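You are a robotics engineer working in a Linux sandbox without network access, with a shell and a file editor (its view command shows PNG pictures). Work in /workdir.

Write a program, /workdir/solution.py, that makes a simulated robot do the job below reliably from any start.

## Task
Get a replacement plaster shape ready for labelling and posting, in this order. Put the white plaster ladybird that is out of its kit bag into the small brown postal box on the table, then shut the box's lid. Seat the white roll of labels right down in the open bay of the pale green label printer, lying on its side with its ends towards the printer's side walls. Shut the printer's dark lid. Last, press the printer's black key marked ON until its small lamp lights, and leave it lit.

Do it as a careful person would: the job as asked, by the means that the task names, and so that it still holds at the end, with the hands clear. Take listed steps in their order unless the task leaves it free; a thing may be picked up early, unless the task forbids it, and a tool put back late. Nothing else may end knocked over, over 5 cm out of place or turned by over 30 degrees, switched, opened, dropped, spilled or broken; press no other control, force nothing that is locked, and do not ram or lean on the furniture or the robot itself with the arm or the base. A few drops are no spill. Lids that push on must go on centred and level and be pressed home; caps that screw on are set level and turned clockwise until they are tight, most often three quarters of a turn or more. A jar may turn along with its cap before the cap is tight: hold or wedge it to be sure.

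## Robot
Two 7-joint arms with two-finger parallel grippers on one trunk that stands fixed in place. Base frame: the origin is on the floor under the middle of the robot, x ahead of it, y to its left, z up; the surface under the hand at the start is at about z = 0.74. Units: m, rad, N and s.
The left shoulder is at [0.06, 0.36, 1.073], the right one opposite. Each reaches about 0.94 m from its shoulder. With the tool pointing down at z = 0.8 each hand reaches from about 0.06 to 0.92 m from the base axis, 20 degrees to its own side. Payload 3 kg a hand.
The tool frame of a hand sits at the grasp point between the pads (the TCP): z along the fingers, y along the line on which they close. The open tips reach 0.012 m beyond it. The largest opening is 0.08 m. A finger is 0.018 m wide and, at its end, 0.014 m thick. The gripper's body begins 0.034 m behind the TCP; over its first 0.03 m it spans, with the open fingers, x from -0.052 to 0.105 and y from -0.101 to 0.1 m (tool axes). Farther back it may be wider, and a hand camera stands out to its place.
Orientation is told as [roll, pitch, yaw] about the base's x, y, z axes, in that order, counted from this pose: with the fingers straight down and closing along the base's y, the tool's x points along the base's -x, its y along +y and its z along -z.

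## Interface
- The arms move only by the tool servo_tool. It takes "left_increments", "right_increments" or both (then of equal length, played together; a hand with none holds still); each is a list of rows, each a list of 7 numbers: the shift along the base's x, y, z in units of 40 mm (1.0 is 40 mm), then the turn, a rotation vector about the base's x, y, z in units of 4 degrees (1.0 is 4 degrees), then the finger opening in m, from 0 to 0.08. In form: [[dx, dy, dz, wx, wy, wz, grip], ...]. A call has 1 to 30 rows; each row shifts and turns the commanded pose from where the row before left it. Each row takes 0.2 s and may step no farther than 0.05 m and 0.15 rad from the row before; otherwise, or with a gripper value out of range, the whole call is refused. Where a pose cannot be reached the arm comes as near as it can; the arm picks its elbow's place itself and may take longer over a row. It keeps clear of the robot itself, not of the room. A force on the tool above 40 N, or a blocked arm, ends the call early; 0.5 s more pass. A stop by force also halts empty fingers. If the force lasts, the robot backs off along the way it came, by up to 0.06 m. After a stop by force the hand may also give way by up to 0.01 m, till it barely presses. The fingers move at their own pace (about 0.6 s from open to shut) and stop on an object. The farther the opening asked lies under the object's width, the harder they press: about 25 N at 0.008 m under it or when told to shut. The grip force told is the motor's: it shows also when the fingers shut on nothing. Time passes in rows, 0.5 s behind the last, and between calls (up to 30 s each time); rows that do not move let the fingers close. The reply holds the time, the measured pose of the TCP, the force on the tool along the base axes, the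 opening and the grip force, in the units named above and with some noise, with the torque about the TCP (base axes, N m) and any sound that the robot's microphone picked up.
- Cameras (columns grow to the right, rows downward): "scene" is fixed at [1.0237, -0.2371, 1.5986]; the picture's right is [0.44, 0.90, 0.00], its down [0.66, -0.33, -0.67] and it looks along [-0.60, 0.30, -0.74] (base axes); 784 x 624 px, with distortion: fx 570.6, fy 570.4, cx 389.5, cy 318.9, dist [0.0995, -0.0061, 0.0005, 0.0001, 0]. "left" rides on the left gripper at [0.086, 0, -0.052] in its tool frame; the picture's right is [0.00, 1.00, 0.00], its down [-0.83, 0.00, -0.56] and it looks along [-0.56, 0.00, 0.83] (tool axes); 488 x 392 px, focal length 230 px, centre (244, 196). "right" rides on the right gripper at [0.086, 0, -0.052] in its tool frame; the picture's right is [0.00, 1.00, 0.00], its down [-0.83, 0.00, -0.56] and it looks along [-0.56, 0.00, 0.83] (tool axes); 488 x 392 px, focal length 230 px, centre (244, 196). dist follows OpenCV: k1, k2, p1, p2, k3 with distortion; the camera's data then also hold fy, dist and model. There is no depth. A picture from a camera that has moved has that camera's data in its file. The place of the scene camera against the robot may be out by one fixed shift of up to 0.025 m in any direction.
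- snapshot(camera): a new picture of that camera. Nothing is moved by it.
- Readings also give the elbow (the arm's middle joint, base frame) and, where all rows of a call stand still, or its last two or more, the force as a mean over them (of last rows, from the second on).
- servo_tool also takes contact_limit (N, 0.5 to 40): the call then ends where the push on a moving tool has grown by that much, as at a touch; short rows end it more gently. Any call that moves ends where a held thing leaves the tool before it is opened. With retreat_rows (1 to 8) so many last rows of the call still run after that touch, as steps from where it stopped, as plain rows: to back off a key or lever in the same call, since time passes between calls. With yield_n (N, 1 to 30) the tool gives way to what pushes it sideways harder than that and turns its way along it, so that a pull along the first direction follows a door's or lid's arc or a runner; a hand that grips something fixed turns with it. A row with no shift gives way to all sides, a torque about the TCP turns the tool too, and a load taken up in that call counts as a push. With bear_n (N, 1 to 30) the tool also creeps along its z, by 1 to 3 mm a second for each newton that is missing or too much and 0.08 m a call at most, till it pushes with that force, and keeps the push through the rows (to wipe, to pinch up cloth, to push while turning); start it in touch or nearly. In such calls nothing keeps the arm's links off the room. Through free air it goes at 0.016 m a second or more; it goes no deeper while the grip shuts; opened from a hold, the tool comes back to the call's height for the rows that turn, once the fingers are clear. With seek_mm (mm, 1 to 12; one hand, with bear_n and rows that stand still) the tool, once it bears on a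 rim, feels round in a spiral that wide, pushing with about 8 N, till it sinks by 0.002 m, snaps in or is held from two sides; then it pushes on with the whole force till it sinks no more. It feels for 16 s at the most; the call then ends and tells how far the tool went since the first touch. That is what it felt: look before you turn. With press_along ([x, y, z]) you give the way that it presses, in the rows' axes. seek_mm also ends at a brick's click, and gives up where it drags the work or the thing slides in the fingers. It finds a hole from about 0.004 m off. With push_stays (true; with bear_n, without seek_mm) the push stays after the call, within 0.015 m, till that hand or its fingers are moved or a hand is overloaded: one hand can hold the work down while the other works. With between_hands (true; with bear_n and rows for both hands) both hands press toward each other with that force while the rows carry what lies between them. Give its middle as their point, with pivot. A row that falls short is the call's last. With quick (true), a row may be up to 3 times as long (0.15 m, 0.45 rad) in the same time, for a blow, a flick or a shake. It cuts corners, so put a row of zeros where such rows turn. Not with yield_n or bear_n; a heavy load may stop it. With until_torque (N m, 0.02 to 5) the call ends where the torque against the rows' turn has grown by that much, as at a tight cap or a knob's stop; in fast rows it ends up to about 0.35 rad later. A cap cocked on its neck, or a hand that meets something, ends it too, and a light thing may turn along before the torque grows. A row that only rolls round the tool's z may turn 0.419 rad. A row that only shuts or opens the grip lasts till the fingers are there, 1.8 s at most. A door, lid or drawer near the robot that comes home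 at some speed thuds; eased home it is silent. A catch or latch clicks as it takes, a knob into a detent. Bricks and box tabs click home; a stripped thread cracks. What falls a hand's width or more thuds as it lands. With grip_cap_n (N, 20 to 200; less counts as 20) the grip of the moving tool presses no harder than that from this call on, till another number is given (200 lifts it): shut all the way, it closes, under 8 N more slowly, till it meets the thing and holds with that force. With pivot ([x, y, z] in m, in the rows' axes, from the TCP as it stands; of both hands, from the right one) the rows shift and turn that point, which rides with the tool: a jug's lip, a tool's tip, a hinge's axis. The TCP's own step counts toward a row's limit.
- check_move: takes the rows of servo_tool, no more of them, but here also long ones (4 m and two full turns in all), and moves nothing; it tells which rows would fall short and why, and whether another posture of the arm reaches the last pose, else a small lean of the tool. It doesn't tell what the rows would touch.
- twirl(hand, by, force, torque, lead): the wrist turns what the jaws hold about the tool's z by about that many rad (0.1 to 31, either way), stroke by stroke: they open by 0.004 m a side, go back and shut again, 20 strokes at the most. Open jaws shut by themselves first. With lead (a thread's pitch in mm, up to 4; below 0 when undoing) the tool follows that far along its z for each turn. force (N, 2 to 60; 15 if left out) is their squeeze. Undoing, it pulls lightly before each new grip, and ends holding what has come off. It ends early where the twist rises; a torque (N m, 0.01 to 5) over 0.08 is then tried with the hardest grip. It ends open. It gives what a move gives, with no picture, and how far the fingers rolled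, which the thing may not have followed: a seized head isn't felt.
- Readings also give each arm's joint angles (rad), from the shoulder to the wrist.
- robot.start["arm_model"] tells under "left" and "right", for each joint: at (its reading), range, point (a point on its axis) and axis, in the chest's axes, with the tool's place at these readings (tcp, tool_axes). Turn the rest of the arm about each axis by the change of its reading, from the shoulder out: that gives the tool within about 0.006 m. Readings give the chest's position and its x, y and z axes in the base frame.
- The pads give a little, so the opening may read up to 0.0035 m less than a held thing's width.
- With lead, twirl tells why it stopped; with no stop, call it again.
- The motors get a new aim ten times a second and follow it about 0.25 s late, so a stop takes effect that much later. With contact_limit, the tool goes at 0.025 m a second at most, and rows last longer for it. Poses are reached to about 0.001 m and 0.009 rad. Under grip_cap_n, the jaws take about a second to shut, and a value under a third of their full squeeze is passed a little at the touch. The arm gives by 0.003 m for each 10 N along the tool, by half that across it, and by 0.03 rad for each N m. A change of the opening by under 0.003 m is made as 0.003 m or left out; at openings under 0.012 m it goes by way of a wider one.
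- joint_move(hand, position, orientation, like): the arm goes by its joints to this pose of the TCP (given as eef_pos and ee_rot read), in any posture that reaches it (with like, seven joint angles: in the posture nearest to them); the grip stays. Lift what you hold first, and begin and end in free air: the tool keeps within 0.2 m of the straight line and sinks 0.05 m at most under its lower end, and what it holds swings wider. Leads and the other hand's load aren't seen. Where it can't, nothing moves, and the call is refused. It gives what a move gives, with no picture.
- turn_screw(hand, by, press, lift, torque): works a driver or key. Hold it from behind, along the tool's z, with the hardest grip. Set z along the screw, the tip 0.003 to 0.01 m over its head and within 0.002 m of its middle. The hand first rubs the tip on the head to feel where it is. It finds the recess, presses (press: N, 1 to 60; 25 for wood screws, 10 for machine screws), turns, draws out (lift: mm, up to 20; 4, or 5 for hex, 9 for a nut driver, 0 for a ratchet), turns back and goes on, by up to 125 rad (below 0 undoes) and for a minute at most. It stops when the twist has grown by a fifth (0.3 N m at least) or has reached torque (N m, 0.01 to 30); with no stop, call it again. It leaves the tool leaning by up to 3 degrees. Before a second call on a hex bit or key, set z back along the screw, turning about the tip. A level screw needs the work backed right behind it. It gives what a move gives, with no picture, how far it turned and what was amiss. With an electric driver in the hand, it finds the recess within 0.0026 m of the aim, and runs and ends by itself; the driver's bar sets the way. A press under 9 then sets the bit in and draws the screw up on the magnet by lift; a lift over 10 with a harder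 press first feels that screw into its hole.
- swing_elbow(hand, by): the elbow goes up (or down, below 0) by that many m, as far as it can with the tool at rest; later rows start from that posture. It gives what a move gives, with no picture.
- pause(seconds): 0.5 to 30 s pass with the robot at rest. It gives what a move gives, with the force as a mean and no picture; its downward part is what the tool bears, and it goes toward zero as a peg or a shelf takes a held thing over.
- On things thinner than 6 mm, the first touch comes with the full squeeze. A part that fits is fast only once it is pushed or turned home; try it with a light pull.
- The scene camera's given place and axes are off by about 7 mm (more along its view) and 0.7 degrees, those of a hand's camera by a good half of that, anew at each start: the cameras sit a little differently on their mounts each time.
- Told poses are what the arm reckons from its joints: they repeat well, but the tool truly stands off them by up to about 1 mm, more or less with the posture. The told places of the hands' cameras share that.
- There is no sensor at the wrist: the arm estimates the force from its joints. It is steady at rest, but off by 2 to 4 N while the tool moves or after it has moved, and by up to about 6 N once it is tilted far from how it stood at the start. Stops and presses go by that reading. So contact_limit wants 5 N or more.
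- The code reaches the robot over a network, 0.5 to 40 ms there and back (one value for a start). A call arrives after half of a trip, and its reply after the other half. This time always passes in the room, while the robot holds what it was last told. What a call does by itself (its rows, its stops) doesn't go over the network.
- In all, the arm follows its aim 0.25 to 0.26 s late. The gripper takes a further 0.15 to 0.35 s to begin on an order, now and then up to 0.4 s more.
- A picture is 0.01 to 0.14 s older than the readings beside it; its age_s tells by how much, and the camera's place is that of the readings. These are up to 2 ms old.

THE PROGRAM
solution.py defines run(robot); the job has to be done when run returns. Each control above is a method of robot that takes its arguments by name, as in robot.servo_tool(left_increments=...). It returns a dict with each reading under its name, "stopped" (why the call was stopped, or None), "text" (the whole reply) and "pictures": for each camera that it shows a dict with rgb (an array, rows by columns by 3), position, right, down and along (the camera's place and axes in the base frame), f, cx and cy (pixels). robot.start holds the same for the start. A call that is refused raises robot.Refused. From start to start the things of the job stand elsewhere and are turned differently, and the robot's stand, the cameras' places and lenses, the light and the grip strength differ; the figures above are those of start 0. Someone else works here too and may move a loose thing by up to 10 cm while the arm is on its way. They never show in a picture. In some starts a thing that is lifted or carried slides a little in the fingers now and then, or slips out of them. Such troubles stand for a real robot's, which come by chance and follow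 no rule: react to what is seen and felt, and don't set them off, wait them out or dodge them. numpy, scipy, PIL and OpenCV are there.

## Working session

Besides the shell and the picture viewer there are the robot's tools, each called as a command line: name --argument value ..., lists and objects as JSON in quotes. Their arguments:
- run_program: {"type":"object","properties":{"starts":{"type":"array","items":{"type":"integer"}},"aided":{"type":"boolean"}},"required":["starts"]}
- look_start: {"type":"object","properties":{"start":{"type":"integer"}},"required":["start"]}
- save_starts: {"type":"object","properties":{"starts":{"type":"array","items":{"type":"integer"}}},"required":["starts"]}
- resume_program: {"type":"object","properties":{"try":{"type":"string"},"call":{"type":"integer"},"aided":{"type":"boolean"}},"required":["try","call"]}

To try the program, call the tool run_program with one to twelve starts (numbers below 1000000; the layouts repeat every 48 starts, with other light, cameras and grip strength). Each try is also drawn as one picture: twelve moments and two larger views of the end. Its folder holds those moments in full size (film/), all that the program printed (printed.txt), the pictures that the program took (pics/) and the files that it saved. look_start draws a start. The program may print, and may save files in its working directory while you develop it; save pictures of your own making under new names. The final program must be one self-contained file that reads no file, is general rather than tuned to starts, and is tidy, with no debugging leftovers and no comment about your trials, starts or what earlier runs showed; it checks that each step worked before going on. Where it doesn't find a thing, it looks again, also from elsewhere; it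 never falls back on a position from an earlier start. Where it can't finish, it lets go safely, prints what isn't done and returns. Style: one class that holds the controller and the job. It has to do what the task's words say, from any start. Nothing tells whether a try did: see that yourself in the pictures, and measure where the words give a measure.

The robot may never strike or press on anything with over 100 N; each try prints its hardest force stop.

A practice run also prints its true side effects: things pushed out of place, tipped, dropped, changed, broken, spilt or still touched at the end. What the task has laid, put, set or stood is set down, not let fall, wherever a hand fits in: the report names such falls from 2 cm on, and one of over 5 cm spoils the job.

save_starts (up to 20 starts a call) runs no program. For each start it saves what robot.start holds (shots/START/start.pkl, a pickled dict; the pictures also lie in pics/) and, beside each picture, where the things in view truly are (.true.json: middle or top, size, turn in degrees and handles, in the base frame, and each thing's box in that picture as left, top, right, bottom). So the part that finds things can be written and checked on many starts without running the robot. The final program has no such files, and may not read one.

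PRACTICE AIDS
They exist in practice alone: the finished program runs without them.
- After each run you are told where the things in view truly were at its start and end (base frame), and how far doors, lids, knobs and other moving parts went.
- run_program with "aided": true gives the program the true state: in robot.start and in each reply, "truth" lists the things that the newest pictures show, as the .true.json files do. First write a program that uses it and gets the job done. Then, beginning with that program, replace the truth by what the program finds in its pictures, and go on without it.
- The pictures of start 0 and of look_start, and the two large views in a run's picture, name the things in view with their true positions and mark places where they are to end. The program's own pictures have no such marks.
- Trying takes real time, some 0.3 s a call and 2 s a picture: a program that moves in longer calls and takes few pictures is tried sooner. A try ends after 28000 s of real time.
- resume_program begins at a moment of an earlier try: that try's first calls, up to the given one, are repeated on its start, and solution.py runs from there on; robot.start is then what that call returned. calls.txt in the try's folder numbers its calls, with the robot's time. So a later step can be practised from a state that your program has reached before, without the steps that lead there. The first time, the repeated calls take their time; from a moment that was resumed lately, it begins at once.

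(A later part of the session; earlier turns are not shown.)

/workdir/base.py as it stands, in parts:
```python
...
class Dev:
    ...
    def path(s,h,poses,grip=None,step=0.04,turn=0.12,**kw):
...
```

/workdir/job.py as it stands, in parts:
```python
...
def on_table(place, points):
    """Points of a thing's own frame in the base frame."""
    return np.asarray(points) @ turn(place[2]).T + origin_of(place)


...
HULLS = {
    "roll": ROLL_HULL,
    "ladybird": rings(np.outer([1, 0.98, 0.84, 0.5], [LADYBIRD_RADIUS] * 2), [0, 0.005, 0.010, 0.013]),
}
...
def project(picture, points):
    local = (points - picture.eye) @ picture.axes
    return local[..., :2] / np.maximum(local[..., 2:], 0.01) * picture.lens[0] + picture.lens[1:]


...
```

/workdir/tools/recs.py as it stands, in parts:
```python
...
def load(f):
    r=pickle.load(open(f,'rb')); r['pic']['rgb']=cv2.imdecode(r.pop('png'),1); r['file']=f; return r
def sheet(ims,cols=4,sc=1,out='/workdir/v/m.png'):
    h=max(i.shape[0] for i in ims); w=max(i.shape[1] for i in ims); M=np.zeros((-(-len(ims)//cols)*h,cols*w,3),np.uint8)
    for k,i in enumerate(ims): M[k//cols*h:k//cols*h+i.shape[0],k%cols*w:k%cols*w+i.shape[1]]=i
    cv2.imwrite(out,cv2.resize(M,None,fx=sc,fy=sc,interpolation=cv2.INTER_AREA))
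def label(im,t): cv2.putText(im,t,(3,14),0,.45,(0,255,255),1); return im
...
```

run_program --starts '[81,83,84,85,86,87,88,90,91,92,93,94]' --aided true

```text
start 81: the program ran to its end; ended at 220 s after 106 calls; force stops 0; side effects: none; picture: runs/022_start81/film.png
truly, at the start (base frame, m): plaster ladybird middle [0.63, 0.204, 0.746], turned 103.0 degrees; postal box top [0.479, -0.124, 0.743], turned -129.0 degrees; postal box lid middle [0.568, -0.197, 0.845], turned to 130.0 degrees (shut 0.0, open 130.0); label roll middle [0.867, 0.034, 0.764], turned 93.0 degrees; label roll bay top [0.795, -0.152, 0.752], turned -109.0 degrees; printer lid middle [0.845, -0.169, 0.848], turned to 110.0 degrees (shut 0.0, open 110.0); printer power key middle [0.753, -0.105, 0.81], slid to -0.0 (shut 0.0, open 0.002); printer print key middle [0.733, -0.162, 0.81], slid to -0.0 (shut 0.0, open 0.002); postal box middle [0.479, -0.124, 0.762], turned -129.0 degrees; label printer middle [0.756, -0.138, 0.775], turned -109.0 degrees
truly, at the end (base frame, m): postal box top [0.479, -0.123, 0.743], turned -129.0 degrees; postal box lid middle [0.472, -0.118, 0.785], turned to -0.0 degrees (shut 0.0, open 130.0); label roll middle [0.79, -0.15, 0.776], turned -109.0 degrees; printer lid middle [0.795, -0.152, 0.813], turned to -0.0 degrees (shut 0.0, open 110.0); printer power key middle [0.753, -0.105, 0.81], slid to -0.0 (shut 0.0, open 0.002)
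truly, parts that move: postal box lid turns from 0 (shut) to 130 (open) degrees: 130 at the start, -0 to 130 on the way, -0 at the end; printer lid turns from 0 (shut) to 110 (open) degrees: 110 at the start, -0 to 110 on the way, -0 at the end; printer power key slides from 0 (shut) to 2 (open) mm: -0 at the start, -0 to 1.2 on the way, -0 at the end; printer print key slides from 0 (shut) to 2 (open) mm: -0 at the start, -0 to -0 on the way, -0 at the end; kitchen scale tare button slides from 0 (shut) to 2 (open) mm: -0 at the start, -0 to -0 on the way, -0 at the end; blue paint lid turns from 0 (shut) to 150 (open) degrees: -0 at the start, -0 to -0 on the way, -0 at the end; self-seal flap turns from 0 (shut) to 165 (open) degrees: 0 at the start, 0 to 0 on the way, 0 at the end; red paint lid turns from 0 (shut) to 150 (open) degrees: -0 at the start, -0 to -0 on the way, -0 at the end
  find p10 t74 ladybird watch/pick/pack_ladybird 0.59 [0.626 0.118 0.   ] err 1.8 moved 83
  ODD roll [0.791, -0.15, 0.776] -109.0000 47

start 83: the program ran to its end; ended at 197 s after 96 calls; force stops 0; side effects: none; picture: runs/022_start83/film.png
truly, at the start (base frame, m): plaster ladybird middle [0.78, 0.165, 0.746], turned -23.0 degrees; postal box top [0.37, -0.149, 0.743], turned 39.0 degrees; postal box lid middle [0.298, -0.059, 0.845], turned to 130.0 degrees (shut 0.0, open 130.0); label roll middle [0.772, -0.057, 0.764], turned -160.0 degrees; label roll bay top [0.829, -0.222, 0.752], turned -60.0 degrees; printer lid middle [0.874, -0.196, 0.848], turned to 110.0 degrees (shut 0.0, open 110.0); printer power key middle [0.766, -0.223, 0.81], slid to -0.0 (shut 0.0, open 0.002); printer print key middle [0.796, -0.275, 0.81], slid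 to -0.0 (shut 0.0, open 0.002)
truly, at the end (base frame, m): postal box top [0.37, -0.15, 0.743], turned 38.0 degrees; postal box lid middle [0.375, -0.156, 0.785], turned to -0.0 degrees (shut 0.0, open 130.0); label roll middle [0.831, -0.218, 0.776], turned -60.0 degrees; printer lid middle [0.827, -0.221, 0.813], turned to -0.0 degrees (shut 0.0, open 110.0); printer power key middle [0.764, -0.223, 0.81], slid to -0.0 (shut 0.0, open 0.002)
truly, parts that move: postal box lid turns from 0 (shut) to 130 (open) degrees: 130 at the start, -0 to 130 on the way, -0 at the end; printer lid turns from 0 (shut) to 110 (open) degrees: 110 at the start, -0 to 110 on the way, -0 at the end; printer power key slides from 0 (shut) to 2 (open) mm: -0 at the start, -0 to 1.3 on the way, -0 at the end; printer print key slides from 0 (shut) to 2 (open) mm: -0 at the start, -0 to -0 on the way, -0 at the end; blue paint lid turns from 0 (shut) to 150 (open) degrees: -0 at the start, -0 to -0 on the way, -0 at the end; crimson paint lid turns from 0 (shut) to 150 (open) degrees: -0 at the start, -0 to -0 on the way, -0 at the end; self-seal flap turns from 0 (shut) to 165 (open) degrees: 0 at the start, 0 to 0 on the way, 0 at the end; kitchen scale tare button slides from 0 (shut) to 2 (open) mm: -0 at the start, -0 to -0 on the way, -0 at the end
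  ODD roll [0.833, -0.218, 0.776] -60.0000 14

start 84: the program ran to its end; ended at 197 s after 95 calls; force stops 0; side effects: none; picture: runs/022_start84/film.png
truly, at the start (base frame, m): plaster ladybird middle [0.713, 0.336, 0.746], turned -108.0 degrees; postal box top [0.473, -0.094, 0.743], turned -141.0 degrees; postal box lid middle [0.546, -0.183, 0.845], turned to 130.0 degrees (shut 0.0, open 130.0); label roll middle [0.821, 0.114, 0.764], turned -67.0 degrees; label roll bay top [0.689, 0.032, 0.752], turned -28.0 degrees; printer lid middle [0.714, 0.078, 0.848], turned to 110.0 degrees (shut 0.0, open 110.0); printer power key middle [0.637, -0.002, 0.81], slid to -0.0 (shut 0.0, open 0.002); label printer middle [0.67, -0.005, 0.775], turned -28.0 degrees; printer print key middle [0.689, -0.031, 0.81], slid to -0.0 (shut 0.0, open 0.002); pink paint lid middle [0.759, 0.443, 0.756], turned to -0.0 degrees (shut 0.0, open 150.0); peach paint lid middle [0.836, 0.366, 0.756], turned to -0.0 degrees (shut 0.0, open 150.0); plaster heart ring middle [0.795, 0.426, 0.747], turned -134.0 degrees; blue paint lid middle [0.867, 0.331, 0.774], turned to -0.0 degrees (shut 0.0, open 150.0); red and pink paint strip middle [0.774, 0.454, 0.748], turned -142.0 degrees; ring painting kit middle [0.799, 0.432, 0.749], turned -137.0 degrees; ink pad lid middle [0.762, -0.45, 0.755], turned to -0.0 degrees (shut 0.0, open 165.0)
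truly, at the end (base frame, m): postal box top [0.471, -0.091, 0.743], turned -141.0 degrees; postal box lid middle [0.466, -0.084, 0.785], turned to -0.0 degrees (shut 0.0, open 130.0); printer lid middle [0.69, 0.032, 0.813], turned to -0.0 degrees (shut 0.0, open 110.0); printer power key middle [0.637, -0.002, 0.81], slid to -0.0 (shut 0.0, open 0.002)
truly, parts that move: postal box lid turns from 0 (shut) to 130 (open) degrees: 130 at the start, -0 to 130 on the way, -0 at the end; printer lid turns from 0 (shut) to 110 (open) degrees: 110 at the start, -0 to 110 on the way, -0 at the end; printer power key slides from 0 (shut) to 2 (open) mm: -0 at the start, -0 to 1.1 on the way, -0 at the end; printer print key slides from 0 (shut) to 2 (open) mm: -0 at the start, -0 to -0 on the way, -0 at the end; pink paint lid turns from 0 (shut) to 150 (open) degrees: -0 at the start, -0 to -0 on the way, -0 at the end; peach paint lid turns from 0 (shut) to 150 (open) degrees: -0 at the start, -0 to -0 on the way, -0 at the end; blue paint lid turns from 0 (shut) to 150 (open) degrees: -0 at the start, -0 to -0 on the way, -0 at the end; ink pad lid turns from 0 (shut) to 165 (open) degrees: -0 at the start, -0 to -0 on the way, -0 at the end
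  ODD roll [0.685, 0.026, 0.776] 152.0000 22

start 85: the program ran to its end; ended at 197 s after 92 calls; force stops 0; side effects: none; picture: runs/022_start85/film.png
truly, at the start (base frame, m): plaster ladybird middle [0.857, 0.215, 0.746], turned -48.0 degrees; postal box top [0.491, -0.221, 0.743], turned -45.0 degrees; postal box lid middle [0.572, -0.139, 0.845], turned to 130.0 degrees (shut 0.0, open 130.0); label roll middle [0.743, 0.007, 0.764], turned -119.0 degrees; label roll bay top [0.763, -0.229, 0.752], turned -156.0 degrees; printer lid middle [0.784, -0.277, 0.848], turned to 110.0 degrees (shut 0.0, open 110.0); printer power key middle [0.768, -0.167, 0.81], slid to -0.0 (shut 0.0, open 0.002); postal box middle [0.491, -0.221, 0.762], turned -45.0 degrees; printer print key middle [0.713, -0.191, 0.81], slid to -0.0 (shut 0.0, open 0.002); label printer middle [0.746, -0.191, 0.775], turned -156.0 degrees; peach paint lid middle [0.907, 0.296, 0.756], turned to -0.0 degrees (shut 0.0, open 150.0); plaster heart ring middle [0.866, 0.355, 0.747], turned -134.0 degrees
truly, at the end (base frame, m): postal box top [0.491, -0.221, 0.743], turned -45.0 degrees; postal box lid middle [0.486, -0.227, 0.785], turned to -0.0 degrees (shut 0.0, open 130.0); label roll middle [0.763, -0.229, 0.776], turned -156.0 degrees; printer lid middle [0.764, -0.229, 0.813], turned to -0.0 degrees (shut 0.0, open 110.0); printer power key middle [0.769, -0.166, 0.81], slid to -0.0 (shut 0.0, open 0.002)
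truly, parts that move: postal box lid turns from 0 (shut) to 130 (open) degrees: 130 at the start, -0 to 130 on the way, -0 at the end; printer lid turns from 0 (shut) to 110 (open) degrees: 110 at the start, -0 to 110 on the way, -0 at the end; printer power key slides from 0 (shut) to 2 (open) mm: -0 at the start, -0 to 1.3 on the way, -0 at the end; printer print key slides from 0 (shut) to 2 (open) mm: -0 at the start, -0 to -0 on the way, -0 at the end; peach paint lid turns from 0 (shut) to 150 (open) degrees: -0 at the start, -0 to -0 on the way, -0 at the end; crimson paint lid turns from 0 (shut) to 150 (open) degrees: -0 at the start, -0 to -0 on the way, -0 at the end; self-seal flap turns from 0 (shut) to 165 (open) degrees: 0 at the start, 0 to 0 on the way, 0 at the end; blue paint lid turns from 0 (shut) to 150 (open) degrees: -0 at the start, -0 to -0 on the way, -0 at the end
  ODD roll [0.762, -0.229, 0.776] -156.0000 12

start 86: the program ran to its end; ended at 188 s after 94 calls; force stops 0; side effects: none; picture: runs/022_start86/film.png
truly, at the start (base frame, m): plaster ladybird middle [0.588, 0.169, 0.746], turned 81.0 degrees; postal box top [0.422, -0.037, 0.743], turned -67.0 degrees; postal box lid middle [0.528, 0.008, 0.845], turned to 130.0 degrees (shut 0.0, open 130.0); label roll middle [0.611, 0.048, 0.764], turned -147.0 degrees; printer lid middle [0.771, -0.162, 0.848], turned to 110.0 degrees (shut 0.0, open 110.0); printer power key middle [0.728, -0.059, 0.81], slid to -0.0 (shut 0.0, open 0.002); printer print key middle [0.681, -0.096, 0.81], slid to -0.0 (shut 0.0, open 0.002); label printer middle [0.713, -0.088, 0.775], turned -142.0 degrees; postal box middle [0.422, -0.037, 0.762], turned -67.0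 degrees; blue paint lid middle [0.867, 0.331, 0.774], turned to -0.0 degrees (shut 0.0, open 150.0); mini paint brush middle [0.873, 0.046, 0.742], turned -132.0 degrees
truly, at the end (base frame, m): postal box lid middle [0.414, -0.041, 0.785], turned to -0.0 degrees (shut 0.0, open 130.0); label roll middle [0.734, -0.114, 0.776], turned -142.0 degrees; printer lid middle [0.74, -0.121, 0.813], turned to -0.0 degrees (shut 0.0, open 110.0); printer power key middle [0.729, -0.059, 0.81], slid to -0.0 (shut 0.0, open 0.002)
truly, parts that move: postal box lid turns from 0 (shut) to 130 (open) degrees: 130 at the start, -0 to 130 on the way, -0 at the end; printer lid turns from 0 (shut) to 110 (open) degrees: 110 at the start, -0 to 110 on the way, -0 at the end; printer power key slides from 0 (shut) to 2 (open) mm: -0 at the start, -0 to 1.2 on the way, -0 at the end; printer print key slides from 0 (shut) to 2 (open) mm: -0 at the start, -0 to -0 on the way, -0 at the end; blue paint lid turns from 0 (shut) to 150 (open) degrees: -0 at the start, -0 to -0 on the way, -0 at the end; kitchen scale tare button slides from 0 (shut) to 2 (open) mm: -0 at the start, -0 to -0 on the way, -0 at the end; peach paint lid turns from 0 (shut) to 150 (open) degrees: -0 at the start, -0 to -0 on the way, -0 at the end; pink paint lid turns from 0 (shut) to 150 (open) degrees: -0 at the start, -0 to -0 on the way, -0 at the end
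  ODD roll [0.733, -0.114, 0.776] -142.0000 29

start 87: the program ran to its end; ended at 233 s after 127 calls; force stops 0; side effects: none; picture: runs/022_start87/film.png
truly, at the start (base frame, m): plaster ladybird middle [0.577, 0.032, 0.746], turned -14.0 degrees; postal box top [0.412, -0.092, 0.743], turned 159.0 degrees; postal box lid middle [0.371, -0.2, 0.845], turned to 130.0 degrees (shut 0.0, open 130.0); label roll middle [0.795, -0.008, 0.764], turned -144.0 degrees; label roll bay top [0.707, -0.164, 0.752], turned 76.0 degrees; printer lid middle [0.656, -0.151, 0.848], turned to 110.0 degrees (shut 0.0, open 110.0); printer power key middle [0.753, -0.206, 0.81], slid to -0.0 (shut 0.0, open 0.002); postal box middle [0.412, -0.092, 0.762], turned 159.0 degrees
truly, at the end (base frame, m): plaster ladybird middle [0.419, -0.07, 0.75], turned 180.0 degrees; postal box top [0.412, -0.091, 0.743], turned 159.0 degrees; postal box lid middle [0.415, -0.083, 0.785], turned to -0.0 degrees (shut 0.0, open 130.0); label roll middle [0.701, -0.161, 0.776], turned 76.0 degrees; label roll bay top [0.707, -0.164, 0.752], turned 76.0 degrees; printer lid middle [0.706, -0.163, 0.813], turned to -0.0 degrees (shut 0.0, open 110.0); printer power key middle [0.753, -0.206, 0.81], slid to -0.0 (shut 0.0, open 0.002)
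truly, parts that move: postal box lid turns from 0 (shut) to 130 (open) degrees: 130 at the start, -0 to 130 on the way, -0 at the end; printer lid turns from 0 (shut) to 110 (open) degrees: 110 at the start, -0 to 110 on the way, -0 at the end; printer power key slides from 0 (shut) to 2 (open) mm: -0 at the start, -0 to 1.2 on the way, -0 at the end; printer print key slides from 0 (shut) to 2 (open) mm: -0 at the start, -0 to -0 on the way, -0 at the end; ink pad lid turns from 0 (shut) to 165 (open) degrees: -0 at the start, -0 to -0 on the way, -0 at the end; kitchen scale tare button slides from 0 (shut) to 2 (open) mm: -0 at the start, -0 to -0 on the way, -0 at the end; self-seal flap turns from 0 (shut) to 165 (open) degrees: 0 at the start, 0 to 0 on the way, 0 at the end
  find p8 t55 ladybird watch/recheck/pick 0.51 [0.626 0.048 0.   ] err 5.0 moved 50
  find p9 t56 ladybird watch/recheck/pick 0.53 [ 0.658  0.056 -0.   ] err 7.1 moved 33
  find p10 t58 ladybird watch/recheck/pick 0.62 [ 0.658  0.056 -0.   ] err 6.8 moved 0
  move_roll [ 0.797 -0.006  0.615]
  find p20 t126 roll close_on/pick/move_roll 0.59 [0.823 0.079 0.639] err 91.1 moved 90
  find p23 t134 roll close_on/pick/move_roll 0.58 [0.817 0.076 0.634] err 86.6 moved 86
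  ODD roll [0.701, -0.161, 0.776] 76.0000 15

start 88: the program ran to its end; ended at 218 s after 103 calls; force stops 0; side effects: none; picture: runs/022_start88/film.png
truly, at the start (base frame, m): plaster ladybird middle [0.796, -0.003, 0.746], turned -65.0 degrees; postal box top [0.547, -0.191, 0.743], turned 41.0 degrees; postal box lid middle [0.472, -0.103, 0.845], turned to 130.0 degrees (shut 0.0, open 130.0); label roll middle [0.826, -0.126, 0.764], turned -175.0 degrees; printer lid middle [0.658, -0.068, 0.848], turned to 110.0 degrees (shut 0.0, open 110.0); printer power key middle [0.631, 0.041, 0.81], slid to -0.0 (shut 0.0, open 0.002); postal box middle [0.547, -0.191, 0.762], turned 41.0 degrees; printer print key middle [0.579, 0.011, 0.81], slid to -0.0 (shut 0.0, open 0.002); label printer middle [0.611, 0.014, 0.775], turned -151.0 degrees
truly, at the end (base frame, m): plaster ladybird middle [0.553, -0.197, 0.75], turned -109.0 degrees; postal box top [0.548, -0.192, 0.743], turned 41.0 degrees; postal box lid middle [0.554, -0.199, 0.785], turned to -0.0 degrees (shut 0.0, open 130.0); label roll middle [0.631, -0.02, 0.776], turned -151.0 degrees; label roll bay top [0.632, -0.022, 0.752], turned -150.0 degrees; printer lid middle [0.632, -0.022, 0.813], turned to -0.0 degrees (shut 0.0, open 110.0); printer power key middle [0.631, 0.041, 0.81], slid to -0.0 (shut 0.0, open 0.002)
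truly, parts that move: postal box lid turns from 0 (shut) to 130 (open) degrees: 130 at the start, -0 to 130 on the way, -0 at the end; printer lid turns from 0 (shut) to 110 (open) degrees: 110 at the start, -0 to 110 on the way, -0 at the end; printer power key slides from 0 (shut) to 2 (open) mm: -0 at the start, -0 to 1.2 on the way, -0 at the end; printer print key slides from 0 (shut) to 2 (open) mm: -0 at the start, -0 to -0 on the way, -0 at the end; peach paint lid turns from 0 (shut) to 150 (open) degrees: -0 at the start, -0 to -0 on the way, -0 at the end; self-seal flap turns from 0 (shut) to 165 (open) degrees: 0 at the start, 0 to 0 on the way, 0 at the end; kitchen scale tare button slides from 0 (shut) to 2 (open) mm: -0 at the start, -0 to -0 on the way, -0 at the end; ink pad lid turns from 0 (shut) to 165 (open) degrees: -0 at the start, -0 to -0 on the way, -0 at the end
  find p17 t138 roll close_on/pick/load_roll 0.89 [ 0.755 -0.08   1.666] err 1.2 moved 104
  find p18 t141 roll watch/pick/load_roll 0.95 [ 0.756 -0.08   1.657] err 1.4 moved 104
  ODD roll [0.631, -0.02, 0.776] -151.0000 111

start 90: the program ran to its end; ended at 192 s after 94 calls; force stops 0; side effects: none; picture: runs/022_start90/film.png
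truly, at the start (base frame, m): plaster ladybird middle [0.613, 0.188, 0.746], turned -166.0 degrees; postal box top [0.443, -0.142, 0.743], turned 122.0 degrees; postal box lid middle [0.346, -0.203, 0.845], turned to 130.0 degrees (shut 0.0, open 130.0); label roll middle [0.745, -0.122, 0.764], turned 6.0 degrees; label roll bay top [0.561, 0.037, 0.752], turned 10.0 degrees; printer lid middle [0.552, 0.089, 0.848], turned to 110.0 degrees (shut 0.0, open 110.0); printer power key middle [0.541, -0.023, 0.81], slid to -0.0 (shut 0.0, open 0.002); printer print key middle [0.6, -0.012, 0.81], slid to -0.0 (shut 0.0, open 0.002); label printer middle [0.568, -0.004, 0.775], turned 10.0 degrees; crimson and blue paint strip middle [0.845, 0.306, 0.766], turned -138.0 degrees; pink paint lid middle [0.724, 0.407, 0.756], turned to -0.0 degrees (shut 0.0, open 150.0); large dotted plaster heart middle [0.864, 0.28, 0.765], turned -134.0 degrees; plaster sweetheart plaque middle [0.829, 0.313, 0.747], turned -134.0 degrees; plaster heart ring middle [0.76, 0.391, 0.747], turned -134.0 degrees; red and peach paint strip middle [0.815, 0.341, 0.748], turned -142.0 degrees; lips painting kit middle [0.874, 0.289, 0.767], turned -132.0 degrees
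truly, at the end (base frame, m): postal box top [0.447, -0.141, 0.743], turned 122.0 degrees; postal box lid middle [0.454, -0.136, 0.785], turned to -0.0 degrees (shut 0.0, open 130.0); label roll middle [0.56, 0.039, 0.776], turned 10.0 degrees; label roll bay top [0.561, 0.037, 0.752], turned 10.0 degrees; printer lid middle [0.561, 0.037, 0.813], turned to -0.0 degrees (shut 0.0, open 110.0); printer power key middle [0.541, -0.023, 0.81], slid to -0.0 (shut 0.0, open 0.002)
truly, parts that move: postal box lid turns from 0 (shut) to 130 (open) degrees: 130 at the start, -0 to 130 on the way, -0 at the end; printer lid turns from 0 (shut) to 110 (open) degrees: 110 at the start, -0 to 110 on the way, -0 at the end; printer power key slides from 0 (shut) to 2 (open) mm: -0 at the start, -0 to 1.2 on the way, -0 at the end; printer print key slides from 0 (shut) to 2 (open) mm: -0 at the start, -0 to -0 on the way, -0 at the end; pink paint lid turns from 0 (shut) to 150 (open) degrees: -0 at the start, -0 to -0 on the way, -0 at the end; kitchen scale tare button slides from 0 (shut) to 2 (open) mm: -0 at the start, -0 to -0 on the way, -0 at the end; self-seal flap turns from 0 (shut) to 165 (open) degrees: 0 at the start, 0 to 0 on the way, 0 at the end; blue paint lid turns from 0 (shut) to 150 (open) degrees: -0 at the start, -0 to -0 on the way, -0 at the end
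  ODD roll [0.56, 0.039, 0.776] 10.0000 11

start 91: the program ran to its end; ended at 180 s after 93 calls; force stops 0; side effects: none; picture: runs/022_start91/film.png
truly, at the start (base frame, m): plaster ladybird middle [0.564, 0.251, 0.746], turned 172.0 degrees; postal box top [0.343, -0.046, 0.743], turned -160.0 degrees; postal box lid middle [0.383, -0.154, 0.845], turned to 130.0 degrees (shut 0.0, open 130.0); label roll middle [0.752, 0.21, 0.764], turned 93.0 degrees; label roll bay top [0.692, -0.033, 0.752], turned -152.0 degrees; printer lid middle [0.716, -0.08, 0.848], turned to 110.0 degrees (shut 0.0, open 110.0); printer power key middle [0.693, 0.029, 0.81], slid to -0.0 (shut 0.0, open 0.002); pink paint lid middle [0.759, 0.443, 0.756], turned to -0.0 degrees (shut 0.0, open 150.0); printer print key middle [0.64, 0.001, 0.81], slid to -0.0 (shut 0.0, open 0.002); red and pink paint strip middle [0.774, 0.454, 0.748], turned -142.0 degrees; plaster heart ring middle [0.795, 0.426, 0.747], turned -134.0 degrees; ring painting kit middle [0.799, 0.432, 0.749], turned -137.0 degrees; peach paint lid middle [0.836, 0.366, 0.756], turned to -0.0 degrees (shut 0.0, open 150.0); blue paint lid middle [0.867, 0.331, 0.774], turned to -0.0 degrees (shut 0.0, open 150.0); self-seal flap middle [0.834, 0.392, 0.749], turned to 0.0 degrees (shut 0.0, open 165.0); ornate plaster heart middle [0.828, 0.427, 0.747], turned -134.0 degrees
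truly, at the end (base frame, m): postal box lid middle [0.338, -0.033, 0.785], turned to -0.0 degrees (shut 0.0, open 130.0); label roll middle [0.694, -0.036, 0.776], turned 28.0 degrees; label roll bay top [0.692, -0.033, 0.752], turned -152.0 degrees; printer lid middle [0.692, -0.034, 0.813], turned to -0.0 degrees (shut 0.0, open 110.0); printer power key middle [0.693, 0.029, 0.81], slid to -0.0 (shut 0.0, open 0.002)
truly, parts that move: postal box lid turns from 0 (shut) to 130 (open) degrees: 130 at the start, -0 to 130 on the way, -0 at the end; printer lid turns from 0 (shut) to 110 (open) degrees: 110 at the start, -0 to 110 on the way, -0 at the end; printer power key slides from 0 (shut) to 2 (open) mm: -0 at the start, -0 to 1.3 on the way, -0 at the end; pink paint lid turns from 0 (shut) to 150 (open) degrees: -0 at the start, -0 to -0 on the way, -0 at the end; printer print key slides from 0 (shut) to 2 (open) mm: -0 at the start, -0 to -0 on the way, -0 at the end; peach paint lid turns from 0 (shut) to 150 (open) degrees: -0 at the start, -0 to -0 on the way, -0 at the end; blue paint lid turns from 0 (shut) to 150 (open) degrees: -0 at the start, -0 to -0 on the way, -0 at the end; self-seal flap turns from 0 (shut) to 165 (open) degrees: 0 at the start, 0 to 0 on the way, 0 at the end
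  ODD roll [0.694, -0.036, 0.776] 28.0000 15

start 92: the program ran to its end; ended at 244 s after 122 calls; force stops 0; side effects: none; picture: runs/022_start92/film.png
truly, at the start (base frame, m): plaster ladybird middle [0.703, 0.17, 0.746], turned 173.0 degrees; postal box top [0.456, -0.131, 0.743], turned 84.0 degrees; postal box lid middle [0.341, -0.119, 0.845], turned to 130.0 degrees (shut 0.0, open 130.0); label roll middle [0.763, 0.052, 0.764], turned -70.0 degrees; printer lid middle [0.786, -0.086, 0.848], turned to 110.0 degrees (shut 0.0, open 110.0); printer power key middle [0.785, -0.198, 0.81], slid to -0.0 (shut 0.0, open 0.002); crimson and blue paint strip middle [0.915, 0.236, 0.766], turned -138.0 degrees; plaster heart ring middle [0.83, 0.32, 0.747], turned -134.0 degrees; ring painting kit middle [0.834, 0.326, 0.749], turned -137.0 degrees; large dotted plaster heart middle [0.934, 0.209, 0.765], turned -134.0 degrees; red and pink paint strip middle [0.809, 0.347, 0.748], turned -142.0 degrees; plaster sweetheart plaque middle [0.899, 0.242, 0.747], turned -134.0 degrees; red and peach paint strip middle [0.886, 0.271, 0.748], turned -142.0 degrees; sweetheart painting kit middle [0.908, 0.25, 0.749], turned -138.0 degrees; lips painting kit middle [0.945, 0.218, 0.767], turned -132.0 degrees; postal box middle [0.456, -0.131, 0.762], turned 84.0 degrees
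truly, at the end (base frame, m): postal box top [0.457, -0.131, 0.743], turned 84.0 degrees; postal box lid middle [0.465, -0.132, 0.785], turned to -0.0 degrees (shut 0.0, open 130.0); label roll middle [0.803, -0.144, 0.776], turned 15.0 degrees; printer lid middle [0.8, -0.137, 0.813], turned to -0.0 degrees (shut 0.0, open 110.0); printer power key middle [0.785, -0.198, 0.81], slid to -0.0 (shut 0.0, open 0.002)
truly, parts that move: postal box lid turns from 0 (shut) to 130 (open) degrees: 130 at the start, -0 to 130 on the way, -0 at the end; printer lid turns from 0 (shut) to 110 (open) degrees: 110 at the start, -0 to 110 on the way, -0 at the end; printer power key slides from 0 (shut) to 2 (open) mm: -0 at the start, -0 to 1.4 on the way, -0 at the end; printer print key slides from 0 (shut) to 2 (open) mm: -0 at the start, -0 to -0 on the way, -0 at the end; kitchen scale tare button slides from 0 (shut) to 2 (open) mm: -0 at the start, -0 to -0 on the way, -0 at the end; blue paint lid turns from 0 (shut) to 150 (open) degrees: -0 at the start, -0 to -0 on the way, -0 at the end; peach paint lid turns from 0 (shut) to 150 (open) degrees: -0 at the start, -0 to -0 on the way, -0 at the end; self-seal flap turns from 0 (shut) to 165 (open) degrees: 0 at the start, 0 to 0 on the way, 0 at the end
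  STOP t139 ['travel', 'carry'] stopped in row 11 (right hand): the held thing left the tool; the commanded pose is now the measured one [ 0.76   0.02   0.962  0.573  0.097 -0.222] 0.0000
  travel short t139 ['carry', 'set_into'] right [ 0.8   -0.142  0.883  1.825  0.068  0.018] [-0.04   0.162  0.08  -1.252  0.029 -0.24 ] [0.337, 0.796, 0.239, 1.248, -0.244, 0.881, 0.047]
The roll slipped out of the fingers.
  find p18 t140 roll watch/inspect/load_roll 0.96 [0.765 0.035 2.039] err 2.3 moved 16
  move_roll [0.765 0.035 2.042]
  ODD roll [0.802, -0.144, 0.776] 15.0000 22

start 93: the program ran to its end; ended at 227 s after 117 calls; force stops 0; side effects: none; picture: runs/022_start93/film.png
truly, at the start (base frame, m): plaster ladybird middle [0.819, 0.045, 0.746], turned -57.0 degrees; postal box top [0.481, -0.167, 0.743], turned 10.0 degrees; postal box lid middle [0.461, -0.053, 0.845], turned to 130.0 degrees (shut 0.0, open 130.0); label roll middle [0.856, -0.1, 0.764], turned -161.0 degrees; label roll bay top [0.61, 0.043, 0.752], turned 8.0 degrees; printer lid middle [0.602, 0.095, 0.848], turned to 110.0 degrees (shut 0.0, open 110.0); printer power key middle [0.587, -0.016, 0.81], slid to -0.0 (shut 0.0, open 0.002); printer print key middle [0.647, -0.008, 0.81], slid to -0.0 (shut 0.0, open 0.002); label printer middle [0.615, 0.001, 0.775], turned 8.0 degrees; postal box middle [0.481, -0.167, 0.762], turned 10.0 degrees
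truly, at the end (base frame, m): postal box top [0.482, -0.17, 0.743], turned 10.0 degrees; postal box lid middle [0.483, -0.179, 0.785], turned to -0.0 degrees (shut 0.0, open 130.0); label roll middle [0.612, 0.041, 0.776], turned 7.0 degrees; label roll bay top [0.61, 0.043, 0.752], turned 8.0 degrees; printer lid middle [0.61, 0.044, 0.813], turned to -0.0 degrees (shut 0.0, open 110.0); printer power key middle [0.588, -0.015, 0.81], slid to -0.0 (shut 0.0, open 0.002)
truly, parts that move: postal box lid turns from 0 (shut) to 130 (open) degrees: 130 at the start, -0 to 130 on the way, -0 at the end; printer lid turns from 0 (shut) to 110 (open) degrees: 110 at the start, -0 to 110 on the way, -0 at the end; printer power key slides from 0 (shut) to 2 (open) mm: -0 at the start, -0 to 1.2 on the way, -0 at the end; printer print key slides from 0 (shut) to 2 (open) mm: -0 at the start, -0 to -0 on the way, -0 at the end; blue paint lid turns from 0 (shut) to 150 (open) degrees: -0 at the start, -0 to -0 on the way, -0 at the end; peach paint lid turns from 0 (shut) to 150 (open) degrees: -0 at the start, -0 to -0 on the way, -0 at the end; kitchen scale tare button slides from 0 (shut) to 2 (open) mm: -0 at the start, -0 to -0 on the way, -0 at the end; self-seal flap turns from 0 (shut) to 165 (open) degrees: 0 at the start, 0 to 0 on the way, 0 at the end
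  lid p7 printer 110.0000 -> 106.0000
  move_roll [ 0.86  -0.1    0.338]

start 94: the program ran to its end; ended at 251 s after 132 calls; force stops 0; side effects: none; picture: runs/022_start94/film.png
truly, at the start (base frame, m): plaster ladybird middle [0.705, 0.311, 0.746], turned -75.0 degrees; postal box top [0.492, 0.028, 0.743], turned 61.0 degrees; postal box lid middle [0.391, 0.084, 0.845], turned to 130.0 degrees (shut 0.0, open 130.0); label roll middle [0.892, 0.083, 0.764], turned -158.0 degrees; label roll bay top [0.837, -0.15, 0.752], turned -141.0 degrees; printer lid middle [0.87, -0.191, 0.848], turned to 110.0 degrees (shut 0.0, open 110.0); printer power key middle [0.826, -0.089, 0.81], slid to -0.0 (shut 0.0, open 0.002); printer print key middle [0.779, -0.126, 0.81], slid to -0.0 (shut 0.0, open 0.002); label printer middle [0.811, -0.118, 0.775], turned -141.0 degrees; ink pad lid middle [0.797, -0.486, 0.755], turned to -0.0 degrees (shut 0.0, open 165.0); ink pad middle [0.799, -0.488, 0.747], turned -135.0 degrees; blue paint lid middle [0.902, 0.295, 0.774], turned to -0.0 degrees (shut 0.0, open 150.0)
truly, at the end (base frame, m): postal box lid middle [0.5, 0.024, 0.785], turned to -0.0 degrees (shut 0.0, open 130.0); label roll middle [0.833, -0.148, 0.776], turned -140.0 degrees; printer lid middle [0.837, -0.151, 0.813], turned to -0.0 degrees (shut 0.0, open 110.0); printer power key middle [0.825, -0.089, 0.81], slid to -0.0 (shut 0.0, open 0.002)
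truly, parts that move: postal box lid turns from 0 (shut) to 130 (open) degrees: 130 at the start, -0 to 130 on the way, -0 at the end; printer lid turns from 0 (shut) to 110 (open) degrees: 110 at the start, -0 to 110 on the way, -0 at the end; printer power key slides from 0 (shut) to 2 (open) mm: -0 at the start, -0 to 1.3 on the way, -0 at the end; printer print key slides from 0 (shut) to 2 (open) mm: -0 at the start, -0 to -0 on the way, -0 at the end; ink pad lid turns from 0 (shut) to 165 (open) degrees: -0 at the start, -0 to -0 on the way, -0 at the end; blue paint lid turns from 0 (shut) to 150 (open) degrees: -0 at the start, -0 to -0 on the way, -0 at the end; peach paint lid turns from 0 (shut) to 150 (open) degrees: -0 at the start, -0 to -0 on the way, -0 at the end; crimson paint lid turns from 0 (shut) to 150 (open) degrees: -0 at the start, -0 to -0 on the way, -0 at the end
  move_roll [0.89  0.085 0.385]
  find p21 t150 roll watch/recheck/pick 0.96 [0.743 0.061 0.851] err 12.7 moved 40
  find p22 t151 roll watch/recheck/pick 0.91 [0.763 0.082 0.87 ] err 1.4 moved 29
  move_roll [0.764 0.082 0.87 ]
  ODD roll [0.722, 0.03, 0.764] -130.0000 62
  ODD roll [0.833, -0.148, 0.776] -140.0000 59
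```

```bash
cd /workdir; cat tools/recs.py; grep -v "^.held" runs/022_start87/log.txt | head -70
```

```text
import sys,glob,pickle; sys.path[:0]=['/workdir','/workdir/tools']
import numpy as np,cv2
def load(f):
    r=pickle.load(open(f,'rb')); r['pic']['rgb']=cv2.imdecode(r.pop('png'),1); r['file']=f; return r
def sheet(ims,cols=4,sc=1,out='/workdir/v/m.png'):
    h=max(i.shape[0] for i in ims); w=max(i.shape[1] for i in ims); M=np.zeros((-(-len(ims)//cols)*h,cols*w,3),np.uint8)
    for k,i in enumerate(ims): M[k//cols*h:k//cols*h+i.shape[0],k%cols*w:k%cols*w+i.shape[1]]=i
    cv2.imwrite(out,cv2.resize(M,None,fx=sc,fy=sc,interpolation=cv2.INTER_AREA))
def label(im,t): cv2.putText(im,t,(3,14),0,.45,(0,255,255),1); return im
if __name__=='__main__':
    fs=sorted(glob.glob(sys.argv[1]+'/p[0-9]*.pkl')); fs=fs[int(sys.argv[2]):int(sys.argv[3])] if sys.argv[2:] else fs
    sheet([label(np.ascontiguousarray(r['pic']['rgb'][...,::-1]),r['file'][-7:-4]+' '+' '.join(r['chain'][::-1])) for r in map(load,fs)],5,.8)
.find p0 t15 printer search/find_things 0.83 [ 0.709 -0.163  1.325] err 1.9 moved 0
.find p1 t15 printer search/find_things 0.93 [ 0.709 -0.162  1.318] err 2.8 moved 0
.find p2 t15 printer search/find_things None  err 0.0 moved 0
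.find p3 t15 printer search/find_things 0.90 [ 0.707 -0.163  1.326] err 1.2 moved 0
.find p0 t15 box search/find_things 0.89 [ 0.413 -0.092  2.782] err 1.3 moved 0
.find p1 t15 box search/find_things None  err 0.0 moved 0
.find p2 t15 box search/find_things 0.91 [ 0.411 -0.091  2.794] err 1.6 moved 0
.find p3 t15 box search/find_things None  err 0.0 moved 0
.find p0 t15 roll search/find_things 0.83 [ 0.8   -0.008  0.601] err 4.8 moved 0
.find p1 t15 roll search/find_things 0.92 [ 0.798 -0.007  0.626] err 3.1 moved 0
.find p2 t15 roll search/find_things 0.71 [ 0.795 -0.01   0.623] err 1.8 moved 0
.find p3 t15 roll search/find_things 0.93 [ 0.795 -0.01   0.631] err 1.8 moved 0
.find p0 t15 ladybird search/find_things 0.98 [ 0.581  0.034 -0.   ] err 4.5 moved 0
.find p1 t15 ladybird search/find_things 0.99 [0.58  0.035 0.   ] err 4.7 moved 0
.find p2 t15 ladybird search/find_things 0.99 [0.579 0.03  0.   ] err 2.2 moved 0
.find p3 t15 ladybird search/find_things 0.99 [0.578 0.031 0.   ] err 1.6 moved 0
.find p4 t42 box watch/inspect/find_things 1.20 [ 0.412 -0.095  2.772] err 3.3 moved 5
.find p5 t49 printer watch/inspect/find_things 1.11 [ 0.708 -0.162  1.322] err 2.4 moved 1
.find p6 t51 roll watch/inspect/find_things 1.20 [ 0.796 -0.007  0.614] err 1.3 moved 2
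Done: find the things
.find p7 t53 ladybird watch/inspect/pack_ladybird 1.23 [0.579 0.035 0.   ] err 3.5 moved 5
  find p8 t55 ladybird watch/recheck/pick 0.51 [0.626 0.048 0.   ] err 5.0 moved 50
  find p9 t56 ladybird watch/recheck/pick 0.53 [ 0.658  0.056 -0.   ] err 7.1 moved 33
  find p10 t58 ladybird watch/recheck/pick 0.62 [ 0.658  0.056 -0.   ] err 6.8 moved 0
.find p11 t59 ladybird watch/recheck/pick 1.12 [0.653 0.055 0.   ] err 2.7 moved 5
.find p12 t63 ladybird close_on/pick/pack_ladybird None  err 0.0 moved 0
.route ladybird 0.1s [[0.652, 0.054, 0.818], [0.42, -0.075, 0.824]]
.find p13 t76 box watch/recheck/set_into 1.09 [ 0.41  -0.092  2.776] err 2.0 moved 3
touch t82 ['set_into'] -0.0014 None
.find p14 t92 ladybird watch/inspect/pack_ladybird 1.25 [ 0.421 -0.069  0.   ] err 1.9 moved 4
Done: put the ladybird into the box
.find p15 t93 box watch/inspect/shut_lid 1.15 [ 0.412 -0.091  2.781] err 1.2 moved 2
.find p16 t96 box shut_lid 1.15 [ 0.411 -0.093  2.757] err 1.5 moved 2
touch t113 ['shut_lid'] 0.0001 None
.find p17 t116 box watch/inspect/shut_lid 1.23 [ 0.413 -0.09   2.779] err 1.4 moved 2
Done: shut the box
.find p18 t119 roll watch/inspect/load_roll 1.20 [ 0.797 -0.006  0.615] err 2.6 moved 1
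  move_roll [ 0.797 -0.006  0.615]
.find p19 t121 roll watch/recheck/pick 1.03 [ 0.795 -0.007  0.618] err 1.1 moved 2
  find p20 t126 roll close_on/pick/move_roll 0.59 [0.823 0.079 0.639] err 91.1 moved 90
.find p21 t128 roll watch/pick/move_roll 1.02 [ 0.795 -0.007  0.617] err 0.9 moved 0
.find p22 t130 roll watch/recheck/pick 1.02 [ 0.794 -0.007  0.62 ] err 1.0 moved 0
  find p23 t134 roll close_on/pick/move_roll 0.58 [0.817 0.076 0.634] err 86.6 moved 86
.find p24 t137 roll watch/pick/move_roll 1.02 [ 0.794 -0.007  0.621] err 1.0 moved 0
.find p25 t139 roll watch/recheck/pick 1.00 [ 0.795 -0.007  0.619] err 0.9 moved 0
.find p26 t143 roll close_on/pick/move_roll 0.53 [ 0.794 -0.008  0.627] err 1.5 moved 1
.route roll 0.0s [[0.794, -0.008, 0.826], [0.721, 0.029, 0.826], [0.721, 0.029, 0.785]]
touch t153 ['lay_down'] 0.0002 None
.find p27 t158 roll watch/inspect/load_roll 1.21 [0.725 0.032 0.61 ] err 2.7 moved 3
.find p28 t162 roll watch/recheck/pick 1.21 [0.723 0.031 0.618] err 0.7 moved 2
.find p29 t166 roll close_on/pick/load_roll 1.01 [0.723 0.031 0.618] err 1.1 moved 1
.route roll 0.5s [[0.723, 0.03, 0.902], [0.77, -0.03, 0.902], [0.713, -0.163, 0.902], [0.713, -0.163, 0.883]]
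.find p30 t180 printer watch/recheck/set_into 0.83 [ 0.706 -0.162  1.319] err 2.2 moved 1
touch t186 ['set_into'] 0.0002 None
.find p31 t195 roll watch/inspect/load_roll 1.03 [ 0.704 -0.159  1.324] err 3.5 moved 4
  ODD roll [0.701, -0.161, 0.776] 76.0000 15
Done: seat the roll in the printer
.find p32 t196 printer watch/inspect/shut_lid 1.12 [ 0.707 -0.162  1.322] err 2.1 moved 1
.find p33 t199 printer shut_lid 0.87 [ 0.708 -0.164  1.312] err 1.1 moved 2
touch t210 ['shut_lid'] 0.0000 None
.find p34 t214 printer watch/inspect/shut_lid 1.17 [ 0.707 -0.161  1.308] err 3.3 moved 1
Done: shut the printer
.find p35 t218 printer watch/recheck/switch_on 0.82 [ 0.708 -0.164  1.32 ] err 0.9 moved 3
touch t224 ['switch_on'] -0.0011 click
.find p36 t229 printer watch/inspect/switch_on 1.17 [ 0.708 -0.161  1.311] err 2.8 moved 3
Done: switch the printer on
```

```bash
cd /workdir; OMP_NUM_THREADS=1 python tools/recs.py 022_start87 8 26
```

```text
Traceback (most recent call last):
  File "/workdir/tools/recs.py", line 12, in <module>
    sheet([label(np.ascontiguousarray(r['pic']['rgb'][...,::-1]),r['file'][-7:-4]+' '+' '.join(r['chain'][::-1])) for r in map(load,fs)],5,.8)
    ~~~~~^^^^^^^^^^^^^^^^^^^^^^^^^^^^^^^^^^^^^^^^^^^^^^^^^^^^^^^^^^^^^^^^^^^^^^^^^^^^^^^^^^^^^^^^^^^^^^^^^^^^^^^^^^^^^^^^^^^^^^^^^^^^^^^^^^^^^
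  File "/workdir/tools/recs.py", line 6, in sheet
    h=max(i.shape[0] for i in ims); w=max(i.shape[1] for i in ims); M=np.zeros((-(-len(ims)//cols)*h,cols*w,3),np.uint8)
ValueError: max() iterable argument is empty
```

View /workdir/v/m.png

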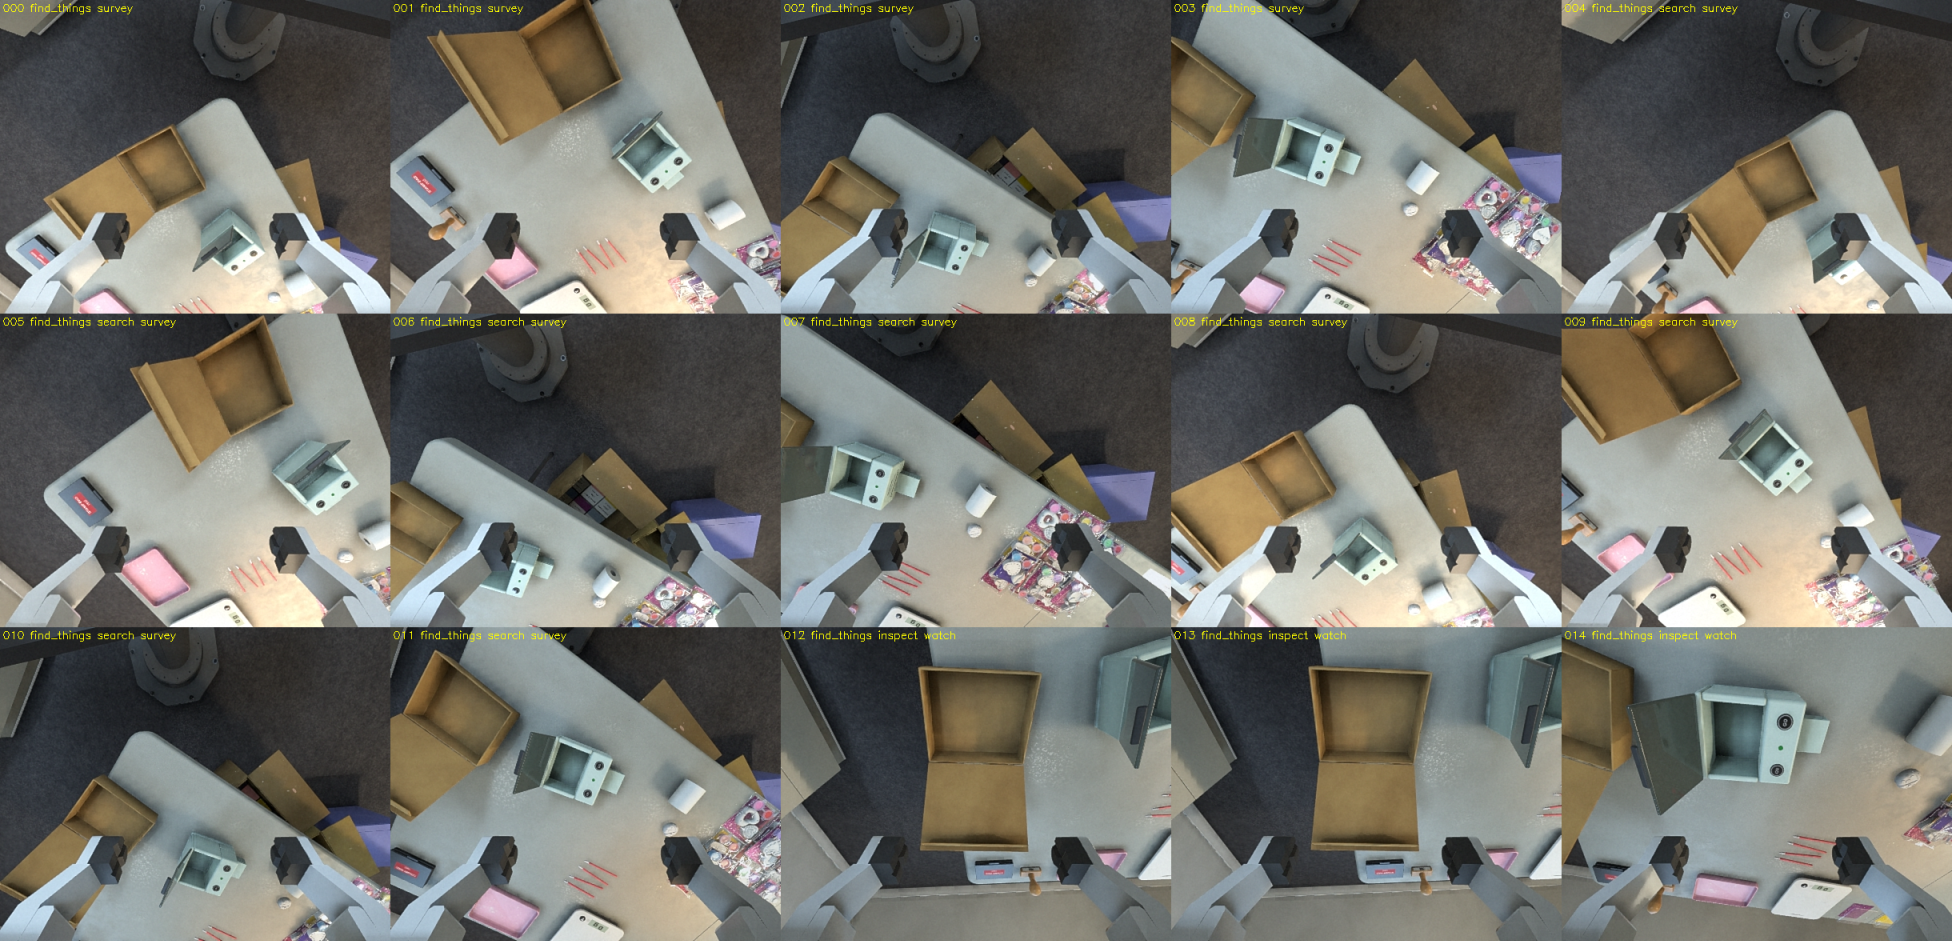

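```bash
cd /workdir; OMP_NUM_THREADS=1 python - <<'E'
import sys; sys.path[:0]=['/workdir','/workdir/tools']
from recs import *
from job import *
ims=[]
for n in (8,10,12,19,20,26):
    r=load('runs/022_start87/p%03d.pkl'%n); im=np.ascontiguousarray(r['pic']['rgb'][...,::-1])
    p=SimpleNamespace(lens=np.array([r['pic']['f'],r['pic']['cx']-.5,r['pic']['cy']-.5]),eye=r['eye'],axes=r['axes'])
    for k,f in r['found'].items():
        if f:
            px=project(p,on_table(f[0],HULLS[k])).astype(np.float32); cv2.polylines(im,[cv2.convexHull(px).astype(int)],True,(0,0,255),1)
    ims.append(label(im,str(n)))
sheet(ims,3,1)
E
```

```text
(no output)
```

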